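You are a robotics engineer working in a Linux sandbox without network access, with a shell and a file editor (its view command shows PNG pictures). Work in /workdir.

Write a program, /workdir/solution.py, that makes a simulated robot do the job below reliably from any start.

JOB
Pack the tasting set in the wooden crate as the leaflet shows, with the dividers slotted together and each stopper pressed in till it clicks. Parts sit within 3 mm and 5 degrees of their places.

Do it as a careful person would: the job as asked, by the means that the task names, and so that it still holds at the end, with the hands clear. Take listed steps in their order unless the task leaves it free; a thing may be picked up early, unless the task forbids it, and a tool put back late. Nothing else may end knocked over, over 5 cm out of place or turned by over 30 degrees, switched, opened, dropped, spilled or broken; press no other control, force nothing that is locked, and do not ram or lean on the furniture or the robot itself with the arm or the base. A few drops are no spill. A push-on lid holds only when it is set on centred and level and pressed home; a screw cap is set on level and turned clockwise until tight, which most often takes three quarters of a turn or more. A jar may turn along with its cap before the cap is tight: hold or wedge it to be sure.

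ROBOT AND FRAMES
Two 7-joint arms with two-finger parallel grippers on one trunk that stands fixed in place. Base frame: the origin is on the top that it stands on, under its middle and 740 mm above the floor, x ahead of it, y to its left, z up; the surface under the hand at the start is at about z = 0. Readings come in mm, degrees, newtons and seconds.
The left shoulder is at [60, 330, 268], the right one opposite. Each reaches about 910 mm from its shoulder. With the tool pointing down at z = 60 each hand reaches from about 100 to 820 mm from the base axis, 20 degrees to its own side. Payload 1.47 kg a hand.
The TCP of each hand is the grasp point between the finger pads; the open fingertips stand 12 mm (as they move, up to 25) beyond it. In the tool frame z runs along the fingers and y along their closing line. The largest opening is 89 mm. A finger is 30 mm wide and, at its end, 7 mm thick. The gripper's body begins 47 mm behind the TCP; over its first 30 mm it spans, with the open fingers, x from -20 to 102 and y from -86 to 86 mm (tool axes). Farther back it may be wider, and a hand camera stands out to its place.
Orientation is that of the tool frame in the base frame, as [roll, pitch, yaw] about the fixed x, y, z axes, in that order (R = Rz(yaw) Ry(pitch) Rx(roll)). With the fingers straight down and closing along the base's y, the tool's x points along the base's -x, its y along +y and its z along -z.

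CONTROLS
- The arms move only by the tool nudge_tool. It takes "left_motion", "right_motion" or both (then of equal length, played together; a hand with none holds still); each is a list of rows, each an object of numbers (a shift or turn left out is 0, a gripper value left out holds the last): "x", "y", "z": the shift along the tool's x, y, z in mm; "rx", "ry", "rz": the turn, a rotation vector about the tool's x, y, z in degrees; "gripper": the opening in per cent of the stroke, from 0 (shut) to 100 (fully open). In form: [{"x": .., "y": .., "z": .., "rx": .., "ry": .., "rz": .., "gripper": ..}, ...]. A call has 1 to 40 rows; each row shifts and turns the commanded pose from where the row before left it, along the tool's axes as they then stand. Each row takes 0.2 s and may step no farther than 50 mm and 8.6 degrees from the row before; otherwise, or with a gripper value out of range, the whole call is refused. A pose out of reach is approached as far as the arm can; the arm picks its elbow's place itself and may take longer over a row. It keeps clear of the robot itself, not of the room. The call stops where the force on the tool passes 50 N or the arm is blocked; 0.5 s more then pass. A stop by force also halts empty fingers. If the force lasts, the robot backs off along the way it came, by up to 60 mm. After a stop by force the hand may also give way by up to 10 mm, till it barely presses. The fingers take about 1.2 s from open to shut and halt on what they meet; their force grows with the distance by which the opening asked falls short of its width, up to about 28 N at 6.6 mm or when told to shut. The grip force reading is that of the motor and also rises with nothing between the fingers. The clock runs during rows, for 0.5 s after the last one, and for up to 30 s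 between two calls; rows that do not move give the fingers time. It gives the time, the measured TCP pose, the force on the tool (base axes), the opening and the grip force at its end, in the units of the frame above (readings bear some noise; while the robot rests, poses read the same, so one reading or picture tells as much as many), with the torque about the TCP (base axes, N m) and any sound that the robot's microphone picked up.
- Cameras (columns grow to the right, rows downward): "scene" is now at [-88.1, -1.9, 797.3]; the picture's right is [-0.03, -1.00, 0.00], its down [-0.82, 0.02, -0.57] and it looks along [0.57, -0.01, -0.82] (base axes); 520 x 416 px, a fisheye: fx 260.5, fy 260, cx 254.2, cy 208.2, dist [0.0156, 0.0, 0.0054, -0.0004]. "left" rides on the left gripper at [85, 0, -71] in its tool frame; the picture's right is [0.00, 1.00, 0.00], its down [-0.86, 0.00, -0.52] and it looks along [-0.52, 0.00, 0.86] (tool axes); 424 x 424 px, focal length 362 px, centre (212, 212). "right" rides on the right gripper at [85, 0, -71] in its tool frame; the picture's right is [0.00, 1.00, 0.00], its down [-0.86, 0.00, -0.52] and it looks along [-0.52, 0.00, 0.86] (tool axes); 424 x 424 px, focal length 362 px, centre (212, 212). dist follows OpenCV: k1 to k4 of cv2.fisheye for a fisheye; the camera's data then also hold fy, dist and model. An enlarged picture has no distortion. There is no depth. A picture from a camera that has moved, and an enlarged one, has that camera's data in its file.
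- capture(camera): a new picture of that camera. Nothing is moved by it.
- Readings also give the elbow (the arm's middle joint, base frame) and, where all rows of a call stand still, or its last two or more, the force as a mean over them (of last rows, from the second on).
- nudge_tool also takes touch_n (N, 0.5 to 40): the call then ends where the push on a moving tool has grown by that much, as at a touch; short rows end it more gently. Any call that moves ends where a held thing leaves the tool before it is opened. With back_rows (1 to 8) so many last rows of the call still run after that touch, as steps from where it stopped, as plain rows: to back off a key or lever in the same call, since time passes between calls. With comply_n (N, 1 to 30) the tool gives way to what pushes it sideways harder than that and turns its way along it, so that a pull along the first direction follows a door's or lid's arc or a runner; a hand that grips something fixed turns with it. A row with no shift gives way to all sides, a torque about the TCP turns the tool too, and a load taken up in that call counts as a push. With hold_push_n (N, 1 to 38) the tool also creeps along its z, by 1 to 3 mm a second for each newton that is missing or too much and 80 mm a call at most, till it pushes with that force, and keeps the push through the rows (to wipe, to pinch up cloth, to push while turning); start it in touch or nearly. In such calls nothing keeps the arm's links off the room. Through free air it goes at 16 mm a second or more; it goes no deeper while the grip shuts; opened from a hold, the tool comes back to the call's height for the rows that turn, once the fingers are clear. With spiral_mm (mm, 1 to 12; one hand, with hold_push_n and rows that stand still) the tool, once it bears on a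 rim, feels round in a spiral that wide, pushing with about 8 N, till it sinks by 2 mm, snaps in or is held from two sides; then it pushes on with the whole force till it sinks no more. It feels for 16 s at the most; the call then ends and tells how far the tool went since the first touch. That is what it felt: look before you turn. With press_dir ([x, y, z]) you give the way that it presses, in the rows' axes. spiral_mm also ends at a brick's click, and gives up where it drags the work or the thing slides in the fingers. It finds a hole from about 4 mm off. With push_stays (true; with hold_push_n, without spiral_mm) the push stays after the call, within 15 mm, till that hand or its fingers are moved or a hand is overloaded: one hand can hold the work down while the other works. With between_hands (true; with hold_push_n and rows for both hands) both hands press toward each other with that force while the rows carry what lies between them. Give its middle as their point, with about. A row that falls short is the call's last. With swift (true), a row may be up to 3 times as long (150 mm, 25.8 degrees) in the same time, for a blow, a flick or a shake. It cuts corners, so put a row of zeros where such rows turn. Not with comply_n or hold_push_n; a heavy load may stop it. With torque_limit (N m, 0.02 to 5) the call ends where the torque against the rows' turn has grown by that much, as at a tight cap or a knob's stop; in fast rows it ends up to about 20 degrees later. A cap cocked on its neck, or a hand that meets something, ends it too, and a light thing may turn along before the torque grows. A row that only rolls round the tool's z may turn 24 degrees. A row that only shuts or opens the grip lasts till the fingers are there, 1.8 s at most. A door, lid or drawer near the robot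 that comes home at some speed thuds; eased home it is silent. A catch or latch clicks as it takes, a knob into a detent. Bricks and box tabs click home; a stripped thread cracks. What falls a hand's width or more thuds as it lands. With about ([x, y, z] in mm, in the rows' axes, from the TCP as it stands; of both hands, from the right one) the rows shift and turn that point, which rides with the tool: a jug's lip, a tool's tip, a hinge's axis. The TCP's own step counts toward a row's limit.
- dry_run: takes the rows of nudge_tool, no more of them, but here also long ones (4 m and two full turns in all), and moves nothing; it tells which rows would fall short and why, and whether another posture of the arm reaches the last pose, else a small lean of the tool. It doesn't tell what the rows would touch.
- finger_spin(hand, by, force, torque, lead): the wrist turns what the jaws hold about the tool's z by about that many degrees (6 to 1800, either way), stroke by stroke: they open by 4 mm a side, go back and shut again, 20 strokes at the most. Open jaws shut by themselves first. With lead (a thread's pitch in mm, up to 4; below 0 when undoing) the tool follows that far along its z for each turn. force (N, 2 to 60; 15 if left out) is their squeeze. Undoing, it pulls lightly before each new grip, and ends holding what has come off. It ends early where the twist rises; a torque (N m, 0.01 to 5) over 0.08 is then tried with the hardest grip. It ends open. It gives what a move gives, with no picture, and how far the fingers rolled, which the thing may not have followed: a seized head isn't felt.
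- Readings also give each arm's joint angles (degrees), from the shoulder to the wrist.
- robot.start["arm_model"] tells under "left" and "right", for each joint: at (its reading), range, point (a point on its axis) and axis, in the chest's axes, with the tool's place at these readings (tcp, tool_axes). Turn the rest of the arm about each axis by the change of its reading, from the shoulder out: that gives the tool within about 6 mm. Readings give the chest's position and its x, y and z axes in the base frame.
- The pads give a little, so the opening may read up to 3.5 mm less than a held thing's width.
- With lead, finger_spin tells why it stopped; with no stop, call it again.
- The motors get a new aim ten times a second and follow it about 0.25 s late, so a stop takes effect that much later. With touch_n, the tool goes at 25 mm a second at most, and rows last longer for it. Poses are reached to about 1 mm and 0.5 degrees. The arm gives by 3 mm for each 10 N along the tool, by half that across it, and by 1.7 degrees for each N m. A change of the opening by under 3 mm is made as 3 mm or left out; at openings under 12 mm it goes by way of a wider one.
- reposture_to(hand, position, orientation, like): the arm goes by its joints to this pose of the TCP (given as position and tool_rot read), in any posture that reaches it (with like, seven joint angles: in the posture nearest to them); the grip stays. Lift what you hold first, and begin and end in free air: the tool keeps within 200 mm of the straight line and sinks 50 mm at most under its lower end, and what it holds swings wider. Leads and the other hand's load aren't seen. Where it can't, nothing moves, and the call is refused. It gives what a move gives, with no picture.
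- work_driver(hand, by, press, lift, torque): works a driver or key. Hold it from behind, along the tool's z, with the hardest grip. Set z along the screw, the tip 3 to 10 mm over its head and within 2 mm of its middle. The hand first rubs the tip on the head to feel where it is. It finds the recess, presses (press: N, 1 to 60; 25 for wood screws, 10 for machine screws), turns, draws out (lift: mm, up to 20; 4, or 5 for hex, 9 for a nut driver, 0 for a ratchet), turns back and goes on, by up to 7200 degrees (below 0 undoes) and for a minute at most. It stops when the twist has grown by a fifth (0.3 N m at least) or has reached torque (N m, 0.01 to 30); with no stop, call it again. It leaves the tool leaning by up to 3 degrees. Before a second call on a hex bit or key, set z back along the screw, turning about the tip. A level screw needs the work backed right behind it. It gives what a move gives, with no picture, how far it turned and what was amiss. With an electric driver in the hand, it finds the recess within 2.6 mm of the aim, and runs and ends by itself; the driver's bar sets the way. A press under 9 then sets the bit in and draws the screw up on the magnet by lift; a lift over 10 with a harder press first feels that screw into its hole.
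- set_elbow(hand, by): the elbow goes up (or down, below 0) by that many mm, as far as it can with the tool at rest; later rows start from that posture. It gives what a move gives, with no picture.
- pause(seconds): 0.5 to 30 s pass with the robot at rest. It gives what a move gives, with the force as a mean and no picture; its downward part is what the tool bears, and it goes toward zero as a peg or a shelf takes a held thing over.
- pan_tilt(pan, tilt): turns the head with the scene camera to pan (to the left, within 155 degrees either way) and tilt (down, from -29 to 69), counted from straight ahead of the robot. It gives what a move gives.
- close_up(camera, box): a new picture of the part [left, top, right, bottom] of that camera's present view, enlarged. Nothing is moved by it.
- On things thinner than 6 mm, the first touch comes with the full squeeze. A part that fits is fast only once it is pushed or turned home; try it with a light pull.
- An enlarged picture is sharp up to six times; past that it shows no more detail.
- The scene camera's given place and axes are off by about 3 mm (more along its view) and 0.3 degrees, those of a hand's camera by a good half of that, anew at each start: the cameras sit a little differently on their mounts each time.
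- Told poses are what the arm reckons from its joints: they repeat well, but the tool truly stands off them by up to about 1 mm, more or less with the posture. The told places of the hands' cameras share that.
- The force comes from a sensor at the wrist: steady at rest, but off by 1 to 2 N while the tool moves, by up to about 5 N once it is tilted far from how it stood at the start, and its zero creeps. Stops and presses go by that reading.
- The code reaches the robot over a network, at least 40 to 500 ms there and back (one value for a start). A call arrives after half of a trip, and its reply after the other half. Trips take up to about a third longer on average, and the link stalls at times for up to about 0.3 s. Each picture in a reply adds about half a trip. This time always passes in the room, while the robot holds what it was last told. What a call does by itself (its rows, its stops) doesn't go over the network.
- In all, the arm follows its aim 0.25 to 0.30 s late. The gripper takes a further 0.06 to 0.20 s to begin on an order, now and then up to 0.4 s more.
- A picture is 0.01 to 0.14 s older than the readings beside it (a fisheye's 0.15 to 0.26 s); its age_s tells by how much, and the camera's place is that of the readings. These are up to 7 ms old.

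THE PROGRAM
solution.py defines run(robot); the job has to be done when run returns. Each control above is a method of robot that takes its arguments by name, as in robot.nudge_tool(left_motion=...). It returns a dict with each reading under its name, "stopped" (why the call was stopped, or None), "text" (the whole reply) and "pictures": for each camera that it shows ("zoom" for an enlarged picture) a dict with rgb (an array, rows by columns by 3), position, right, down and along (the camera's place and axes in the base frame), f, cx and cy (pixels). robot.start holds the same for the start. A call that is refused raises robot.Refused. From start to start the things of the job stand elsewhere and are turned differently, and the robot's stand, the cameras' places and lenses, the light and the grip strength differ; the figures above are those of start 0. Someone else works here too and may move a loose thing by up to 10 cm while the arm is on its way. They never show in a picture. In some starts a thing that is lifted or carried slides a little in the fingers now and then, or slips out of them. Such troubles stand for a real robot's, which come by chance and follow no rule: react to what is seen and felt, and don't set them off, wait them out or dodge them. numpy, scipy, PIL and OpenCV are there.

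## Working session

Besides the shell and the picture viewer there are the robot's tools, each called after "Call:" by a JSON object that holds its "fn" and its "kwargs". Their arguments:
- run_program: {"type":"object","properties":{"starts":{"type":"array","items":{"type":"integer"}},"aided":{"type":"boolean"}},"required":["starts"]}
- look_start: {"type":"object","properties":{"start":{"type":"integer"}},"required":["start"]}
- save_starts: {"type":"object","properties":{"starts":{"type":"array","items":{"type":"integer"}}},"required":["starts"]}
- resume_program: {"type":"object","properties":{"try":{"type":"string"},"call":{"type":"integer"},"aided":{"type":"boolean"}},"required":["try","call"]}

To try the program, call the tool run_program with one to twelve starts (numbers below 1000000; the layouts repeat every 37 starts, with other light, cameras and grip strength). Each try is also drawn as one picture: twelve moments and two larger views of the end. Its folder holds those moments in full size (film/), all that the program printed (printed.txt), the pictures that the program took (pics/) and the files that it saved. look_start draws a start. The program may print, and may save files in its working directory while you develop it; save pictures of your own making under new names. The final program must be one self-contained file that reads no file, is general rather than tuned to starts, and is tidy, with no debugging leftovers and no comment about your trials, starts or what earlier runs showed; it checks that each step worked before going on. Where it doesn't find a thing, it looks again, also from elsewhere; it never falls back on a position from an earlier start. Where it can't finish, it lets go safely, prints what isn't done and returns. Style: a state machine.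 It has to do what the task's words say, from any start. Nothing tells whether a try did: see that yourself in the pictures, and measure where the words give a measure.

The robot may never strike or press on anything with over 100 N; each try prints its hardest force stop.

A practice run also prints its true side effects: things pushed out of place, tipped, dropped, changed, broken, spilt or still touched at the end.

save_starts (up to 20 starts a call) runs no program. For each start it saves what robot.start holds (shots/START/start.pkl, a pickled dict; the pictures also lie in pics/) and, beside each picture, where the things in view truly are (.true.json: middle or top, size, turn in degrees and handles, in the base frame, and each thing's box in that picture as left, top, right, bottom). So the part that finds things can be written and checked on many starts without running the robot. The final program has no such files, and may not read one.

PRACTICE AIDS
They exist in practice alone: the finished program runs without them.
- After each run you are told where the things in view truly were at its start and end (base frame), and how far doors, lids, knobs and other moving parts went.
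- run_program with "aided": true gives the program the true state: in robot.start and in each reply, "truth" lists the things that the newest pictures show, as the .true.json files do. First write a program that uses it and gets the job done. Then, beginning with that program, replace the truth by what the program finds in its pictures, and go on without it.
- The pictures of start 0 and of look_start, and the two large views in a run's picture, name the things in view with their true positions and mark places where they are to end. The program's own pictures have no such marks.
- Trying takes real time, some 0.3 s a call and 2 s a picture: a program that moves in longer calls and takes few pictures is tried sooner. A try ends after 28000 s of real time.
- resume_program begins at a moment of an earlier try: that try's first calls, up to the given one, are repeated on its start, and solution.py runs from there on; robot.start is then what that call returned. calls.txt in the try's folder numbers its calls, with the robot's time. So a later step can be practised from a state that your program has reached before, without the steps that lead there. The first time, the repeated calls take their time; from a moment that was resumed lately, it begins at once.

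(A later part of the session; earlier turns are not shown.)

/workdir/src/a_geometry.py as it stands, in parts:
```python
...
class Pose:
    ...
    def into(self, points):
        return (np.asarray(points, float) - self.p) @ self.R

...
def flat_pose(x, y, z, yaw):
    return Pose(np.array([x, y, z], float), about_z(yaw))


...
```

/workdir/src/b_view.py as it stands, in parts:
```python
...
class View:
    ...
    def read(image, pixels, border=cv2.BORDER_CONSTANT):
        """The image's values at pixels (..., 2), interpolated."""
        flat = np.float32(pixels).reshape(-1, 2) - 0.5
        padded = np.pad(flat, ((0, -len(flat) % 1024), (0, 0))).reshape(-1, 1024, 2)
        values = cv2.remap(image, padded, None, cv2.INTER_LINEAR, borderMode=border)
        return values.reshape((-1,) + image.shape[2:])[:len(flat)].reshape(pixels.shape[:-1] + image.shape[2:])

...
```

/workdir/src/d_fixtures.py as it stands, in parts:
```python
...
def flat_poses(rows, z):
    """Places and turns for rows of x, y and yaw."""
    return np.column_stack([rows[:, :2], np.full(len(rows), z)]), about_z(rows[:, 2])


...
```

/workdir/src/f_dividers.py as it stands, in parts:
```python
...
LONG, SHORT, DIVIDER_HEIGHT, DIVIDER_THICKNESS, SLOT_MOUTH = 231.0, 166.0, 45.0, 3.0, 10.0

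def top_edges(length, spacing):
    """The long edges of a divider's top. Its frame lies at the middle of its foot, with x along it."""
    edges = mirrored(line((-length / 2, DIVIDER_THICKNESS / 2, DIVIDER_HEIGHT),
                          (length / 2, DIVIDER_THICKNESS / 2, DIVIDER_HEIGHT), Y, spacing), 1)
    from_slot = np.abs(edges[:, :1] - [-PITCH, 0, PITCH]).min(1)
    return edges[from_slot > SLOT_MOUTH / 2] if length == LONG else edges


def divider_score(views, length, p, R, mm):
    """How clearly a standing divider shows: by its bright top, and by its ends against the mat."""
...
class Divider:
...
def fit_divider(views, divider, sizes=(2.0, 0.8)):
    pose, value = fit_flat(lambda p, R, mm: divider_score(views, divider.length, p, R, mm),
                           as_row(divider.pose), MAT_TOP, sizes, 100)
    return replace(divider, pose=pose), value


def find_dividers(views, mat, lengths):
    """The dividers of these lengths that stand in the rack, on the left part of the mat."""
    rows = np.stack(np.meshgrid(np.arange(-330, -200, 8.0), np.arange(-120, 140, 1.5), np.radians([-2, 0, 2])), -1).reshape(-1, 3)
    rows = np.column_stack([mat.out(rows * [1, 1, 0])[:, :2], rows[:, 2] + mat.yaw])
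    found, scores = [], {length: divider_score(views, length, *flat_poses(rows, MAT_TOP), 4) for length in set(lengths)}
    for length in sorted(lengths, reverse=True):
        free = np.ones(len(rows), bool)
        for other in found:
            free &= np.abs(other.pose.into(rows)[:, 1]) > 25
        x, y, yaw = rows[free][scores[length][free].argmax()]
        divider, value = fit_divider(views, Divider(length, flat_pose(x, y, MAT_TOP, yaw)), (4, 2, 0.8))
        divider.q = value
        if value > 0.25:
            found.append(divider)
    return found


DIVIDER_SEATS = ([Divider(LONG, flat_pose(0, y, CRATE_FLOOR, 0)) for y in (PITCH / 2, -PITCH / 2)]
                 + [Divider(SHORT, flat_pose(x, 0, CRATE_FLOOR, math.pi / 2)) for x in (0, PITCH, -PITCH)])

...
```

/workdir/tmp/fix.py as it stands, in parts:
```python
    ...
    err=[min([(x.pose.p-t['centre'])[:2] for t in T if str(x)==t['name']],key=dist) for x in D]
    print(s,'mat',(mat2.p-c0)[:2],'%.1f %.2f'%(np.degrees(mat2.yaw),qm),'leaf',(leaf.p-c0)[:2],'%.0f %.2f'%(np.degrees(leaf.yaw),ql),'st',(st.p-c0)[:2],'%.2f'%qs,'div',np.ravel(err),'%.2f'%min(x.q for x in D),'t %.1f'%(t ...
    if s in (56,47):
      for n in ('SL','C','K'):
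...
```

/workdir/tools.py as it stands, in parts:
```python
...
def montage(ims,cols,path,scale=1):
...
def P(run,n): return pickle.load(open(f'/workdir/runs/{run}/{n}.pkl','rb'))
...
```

View /workdir/tmp/m.png

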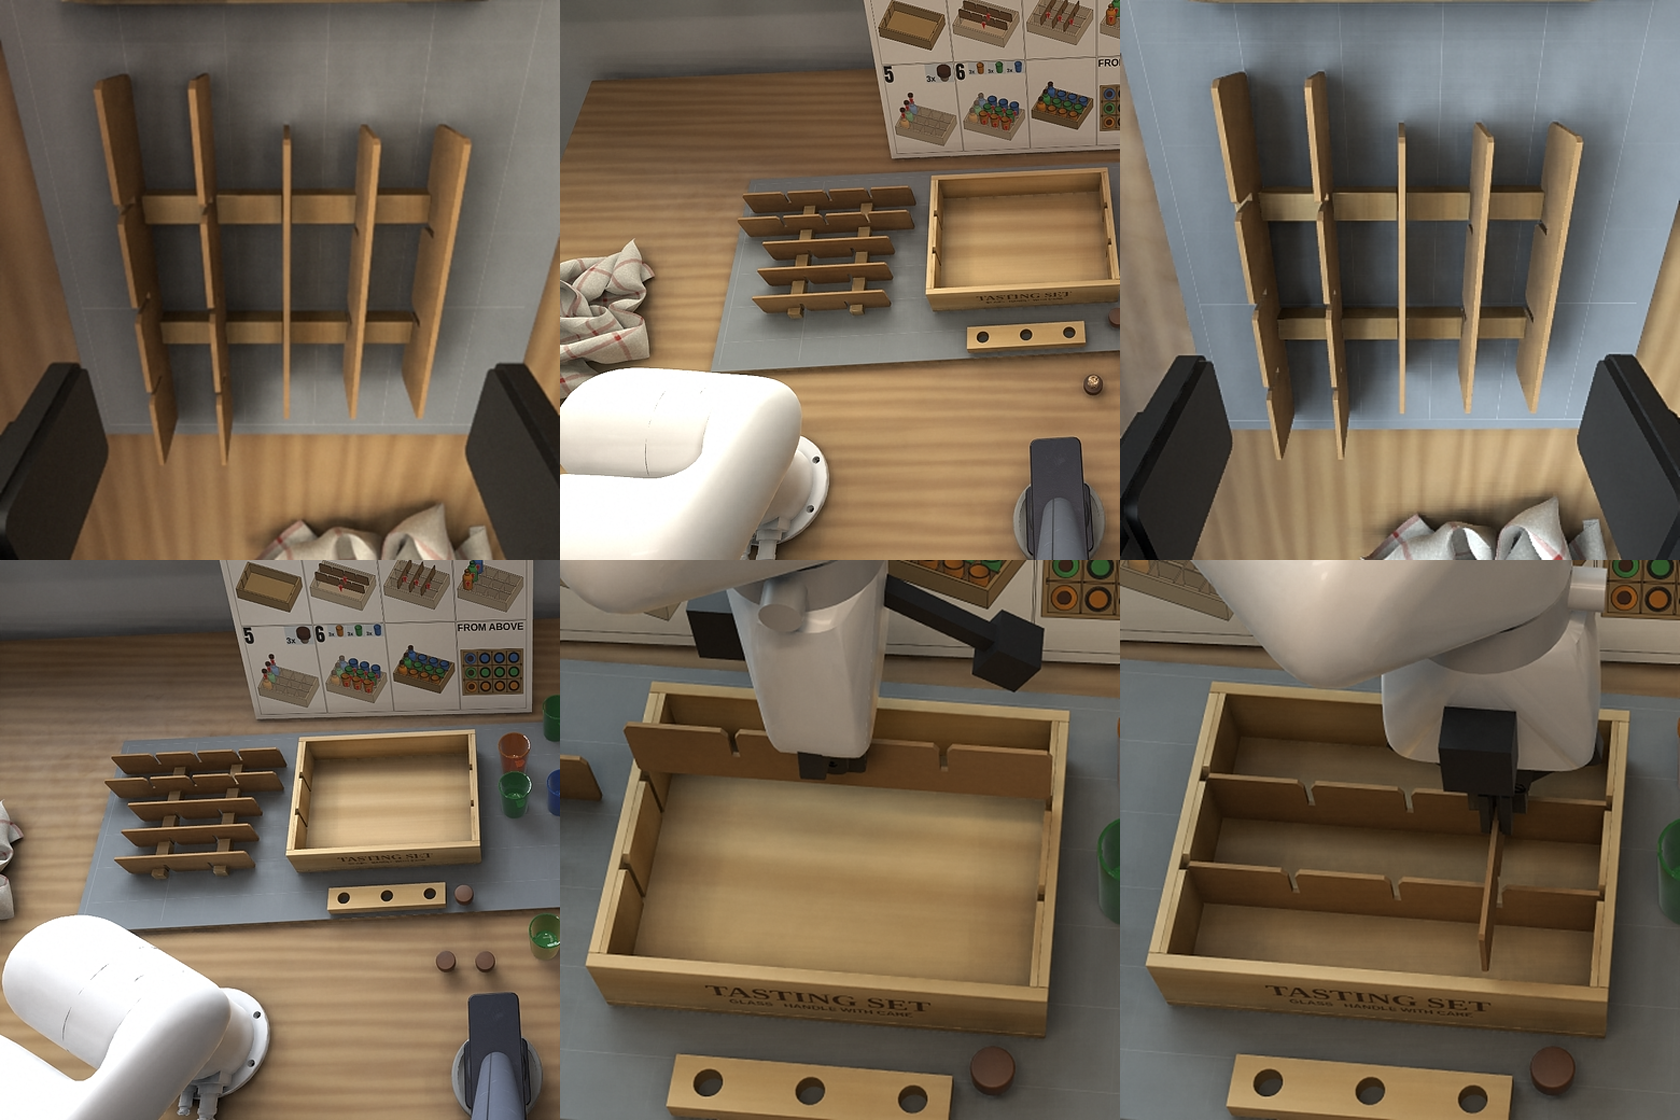

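```bash
cd /workdir && python3 - <<'E'
import re
s=open('src/f_dividers.py').read()
a=s.index('def find_dividers'); b=s.index('DIVIDER_SEATS =')
s=s[:a]+'''def find_dividers(views, mat, lengths):
    """The dividers of these lengths that stand in the rack, on the left part of the mat."""
    rows = np.stack(np.meshgrid(np.arange(-330, -200, 6.0), np.arange(-130, 150, 1.5), np.radians([-2, 0, 2])), -1).reshape(-1, 3)
    rows = np.column_stack([mat.out(rows * [1, 1, 0])[:, :2], rows[:, 2] + mat.yaw])
    scores = {length: divider_score(views, length, *flat_poses(rows, MAT_TOP), 4) for length in (SHORT, LONG)}
    free, pairs = np.ones(len(rows), bool), []
    for _ in lengths:
        x, y, yaw = rows[free][(scores[SHORT] + scores[LONG])[free].argmax()]
        aside = np.abs(flat_pose(x, y, 0, yaw).into(rows)[:, 1])
        starts = {length: rows[aside < 6][scores[length][aside < 6].argmax()] for length in scores}
        pairs.append({length: fit_divider(views, Divider(length, flat_pose(x, y, MAT_TOP, yaw)), (4, 2, 0.8))
                      for length, (x, y, yaw) in starts.items()})
        free &= aside > 25
    pairs.sort(key=lambda pair: pair[LONG][1] - pair[SHORT][1])
    fits = [pair[length] for pair, length in zip(pairs, sorted(lengths))]
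    return [divider for divider, value in fits if value > DIVIDER_FIT]


'''+s[b:]
s=s.replace("\n\n\ndef top_edges","\nDIVIDER_FIT = 0.2    # the score of a divider that is really there\n\n\ndef top_edges")
open('src/f_dividers.py','w').write(s)
s=open('tmp/fix.py').read()
s=s.replace("'%.2f'%min(x.q for x in D),","np.array([100*fit_divider([V['R'],V['SL']],x)[1] for x in D]),")
s=s[:s.index("    if s in (56,47)")]
open('tmp/fix.py','w').write(s)
E
python3 tmp/fix.py | sed 's/.*div//'
```

```text
 [ 1.1 -2.5  1.4 -2.1  1.6 -1.5  1.2 -1.   1.3 -0.8] [55.7 56.5 48.  52.1 45.8] t 0.8
 [-1.1 -2.  -0.5 -1.1 -0.6 -1.5 -1.2 -0.  -1.8  0.3] [52.8 52.1 53.4 46.1 38.1] t 0.8
 [-0.2 -1.7  0.  -1.8  0.1 -1.3 -0.4 -0.5 -1.1 -0.3] [50.9 50.8 49.5 45.5 39.2] t 0.7
 [-0.8 -2.8 -0.5 -2.1 -0.3 -1.3 -0.9 -0.3 -0.9  0.1] [56.6 53.8 50.6 51.9 45.1] t 0.8
 [ 0.5 -1.8  0.6 -0.3  0.6 -1.   0.3  0.2  0.   0.6] [48.9 49.  50.6 44.1 36.6] t 0.8
 [-0.7 -0.3 -0.7 -0.6 -0.5 -0.3 -0.8  0.2 -0.7  0.7] [59.8 59.3 57.4 56.3 47.8] t 0.9
 [-0.4 -0.9 -0.4 -1.2 -0.5 -1.2 -0.5 -0.5 -0.8 -0.1] [56.1 56.1 58.3 54.1 44.8] t 0.9
 [0.4 0.2 0.5 0.5 0.4 0.2 0.4 0.5 0.5 0.8] [52.2 54.4 55.2 50.7 43.9] t 0.9
 [-0.1 -2.9  0.2 -1.5  0.5 -1.  -0.1 -0.3  0.   0.3] [59.3 55.1 52.6 52.4 46.1] t 0.8
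 [-0.2 -0.2 -0.1 -0.1 -0.2 -0.3 -0.3 -0.4 -0.2  0.1] [54.7 54.3 55.3 51.8 46.4] t 0.8
 [-0.5 -0.6 -0.3 -0.7 -0.4 -0.9 -0.5 -0.3 -0.4  0.2] [54.4 53.7 54.5 52.4 45.6] t 0.7
 [-0.7 -0.5 -0.5 -0.2 -0.6 -0.6 -0.7 -0.6 -0.5 -0.2] [52.6 50.5 51.1 48.1 41.4] t 0.7
```

```bash
cd /workdir && sed -i 's/^DIVIDER_FIT = 0.2 /DIVIDER_FIT = 0.25/' src/f_dividers.py && df -h . | tail -1 && cat > tmp/t.py <<'E'
exec(open('/workdir/dev.py').read())
L=[('011_start0',n) for n in ('greenbottle_pre','greenbottle_held','greenbottle_over','blueshot_pre','blueshot_held','blueshot_over','done')]+[('013_start0',n) for n in ('pre','heldz','over','over2','after','afterz')]+[('010_start0',n) for n in ('l0_pre','l0_over','s1_over')]
montage([cv2.resize(P(*a)['rgb'],(424,424)) for a in L],4,'tmp/m.png')
for a in (('013_start0','heldz'),('013_start0','held'),('009_start37','SL'),('009_start37','SR'),('009_start37','S')):
    c=P(*a); print(a,{k:np.round(v,3).tolist() for k,v in c.items() if k not in('rgb','truth','state','model')},c['rgb'].shape)
print(P('013_start0','heldz')['state'].keys())
E
python3 tmp/t.py; head -c 1500 runs/013_start0/calls.txt; ls runs/013_start0/pics
```

```text
/dev/vda        252G  1.9G   80G   3% /
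('013_start0', 'heldz') {'position': [281.5, 33.7, 180.2], 'right': [0.001, -1.0, 0.003], 'down': [-0.856, 0.001, 0.517], 'along': [-0.517, -0.003, -0.856], 'f': 894.1, 'cx': 210.9, 'cy': 32.3, 'age_s': 0.043} (424, 424, 3)
('013_start0', 'held') {'position': [281.5, 33.7, 180.2], 'right': [0.001, -1.0, 0.003], 'down': [-0.856, 0.001, 0.517], 'along': [-0.517, -0.003, -0.856], 'f': 362.5, 'cx': 212.0, 'cy': 212.0, 'age_s': 0.03} (424, 424, 3)
('009_start37', 'SL') {'position': [-95.9, -3.4, 789.2], 'right': [-0.053, -0.999, 0.0], 'down': [-0.882, 0.047, -0.469], 'along': [0.468, -0.025, -0.883], 'f': 602.4, 'cx': 468.0, 'cy': 255.2, 'age_s': 0.178} (520, 520, 3)
('009_start37', 'SR') {'position': [-95.9, -3.4, 789.2], 'right': [-0.053, -0.999, 0.0], 'down': [-0.882, 0.047, -0.469], 'along': [0.468, -0.025, -0.883], 'f': 570.8, 'cx': 89.5, 'cy': 251.9, 'age_s': 0.169} (520, 520, 3)
('009_start37', 'S') {'position': [-95.9, -3.4, 789.2], 'right': [-0.053, -0.999, 0.0], 'down': [-0.882, 0.047, -0.469], 'along': [0.468, -0.025, -0.883], 'f': 260.5, 'cx': 254.2, 'cy': 208.2, 'fy': 260.0, 'dist': [0.016, 0.0, 0.005, -0.0], 'age_s': 0.156} (416, 520, 3)
dict_keys(['stopped', 'clock', 'left_position', 'left_tool_rot', 'left_wrist_force', 'left_mean force', 'left_wrist_torque', 'left_finger_gap', 'left_finger_force', 'left_joint angles', 'left_elbow', 'right_position', 'right_tool_rot', 'right_wrist_force', 'right_mean force', 'right_wrist_torque', 'right_finger_gap', 'right_finger_force', 'right_joint angles', 'right_elbow', "right joints allow a turn about the tool's z of", 'chest position', 'chest axes', 'head pan, tilt'])
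1 4.4 s nudge_tool
2 5.5 s pan_tilt
3 5.6 s capture
4 5.7 s capture
5 9.1 s nudge_tool
6 10.9 s nudge_tool
7 12.9 s nudge_tool
8 14.7 s nudge_tool
9 17.1 s nudge_tool
10 17.1 s capture
11 18.4 s nudge_tool
12 18.4 s close_up
13 21.6 s nudge_tool
14 22.7 s pause
15 24.3 s nudge_tool
16 25.7 s nudge_tool
17 27.9 s nudge_tool
18 29.7 s nudge_tool
19 31.7 s nudge_tool
20 33.5 s nudge_tool
21 35.9 s nudge_tool
22 35.9 s capture
23 37.1 s nudge_tool
24 37.2 s close_up
25 40.4 s nudge_tool
26 41.5 s pause
27 42.8 s nudge_tool
28 44.2 s nudge_tool
29 46.4 s nudge_tool
30 48.2 s nudge_tool
31 50.0 s nudge_tool
32 51.9 s nudge_tool
33 55.2 s nudge_tool
34 55.3 s capture
35 56.5 s nudge_tool
36 56.6 s close_up
37 59.6 s nudge_tool
38 60.6 s pause
39 62.2 s nudge_tool
40 63.6 s nudge_tool
41 67.0 s nudge_tool
42 68.8 s nudge_tool
43 70.4 s nudge_tool
44 72.2 s nudge_tool
45 75.6 s nudge_tool
46 75.7 s capture
47 76.9 s nudge_tool
48 76.9 s close_up
49 80.2 s nudge_tool
50 81.2 s pause
51 82.6 s nudge_tool
52 84.0 s nudge_tool
53 87.5 s nudge_tool
54 89.2 s nudge_tool
55 91.0 s nudge_tool
56 92.8 s nudge_tool
57 96.2 s nudge_tool
58 96.3 s capture
59 97.5 s nudge_tool
60 97.6 s close_up
61 100.8 s nudge_tool
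62 101.8 s pause
63 103.4 s nudge_tool
64 104.8 s nudge_tool
65 109.4 s nudge_tool
66 109.5 s close_up
67 109.5 s capture
68 109.6 s capture
69 112.5 s nudge_tool
70 112.5 s capture
71 119.2 s nudge_tool
72 121.0 s nudge_tool
73 123.2 s nudge_tool
74 123.2 s capture
75 123.3 s capture160_scene.json
160_scene.png
163_right.json
163_right.png
166_right.json
166_right.png
172_right.json
172_right.png
173_zoom.json
173_zoom.png
178_right.json
178_right.png
180_right.json
180_right.png
185_right.json
185_right.png
188_right.json
188_right.png
193_right.json
193_right.png
196_right.json
196_right.png
199_zoom.json
199_zoom.png
```

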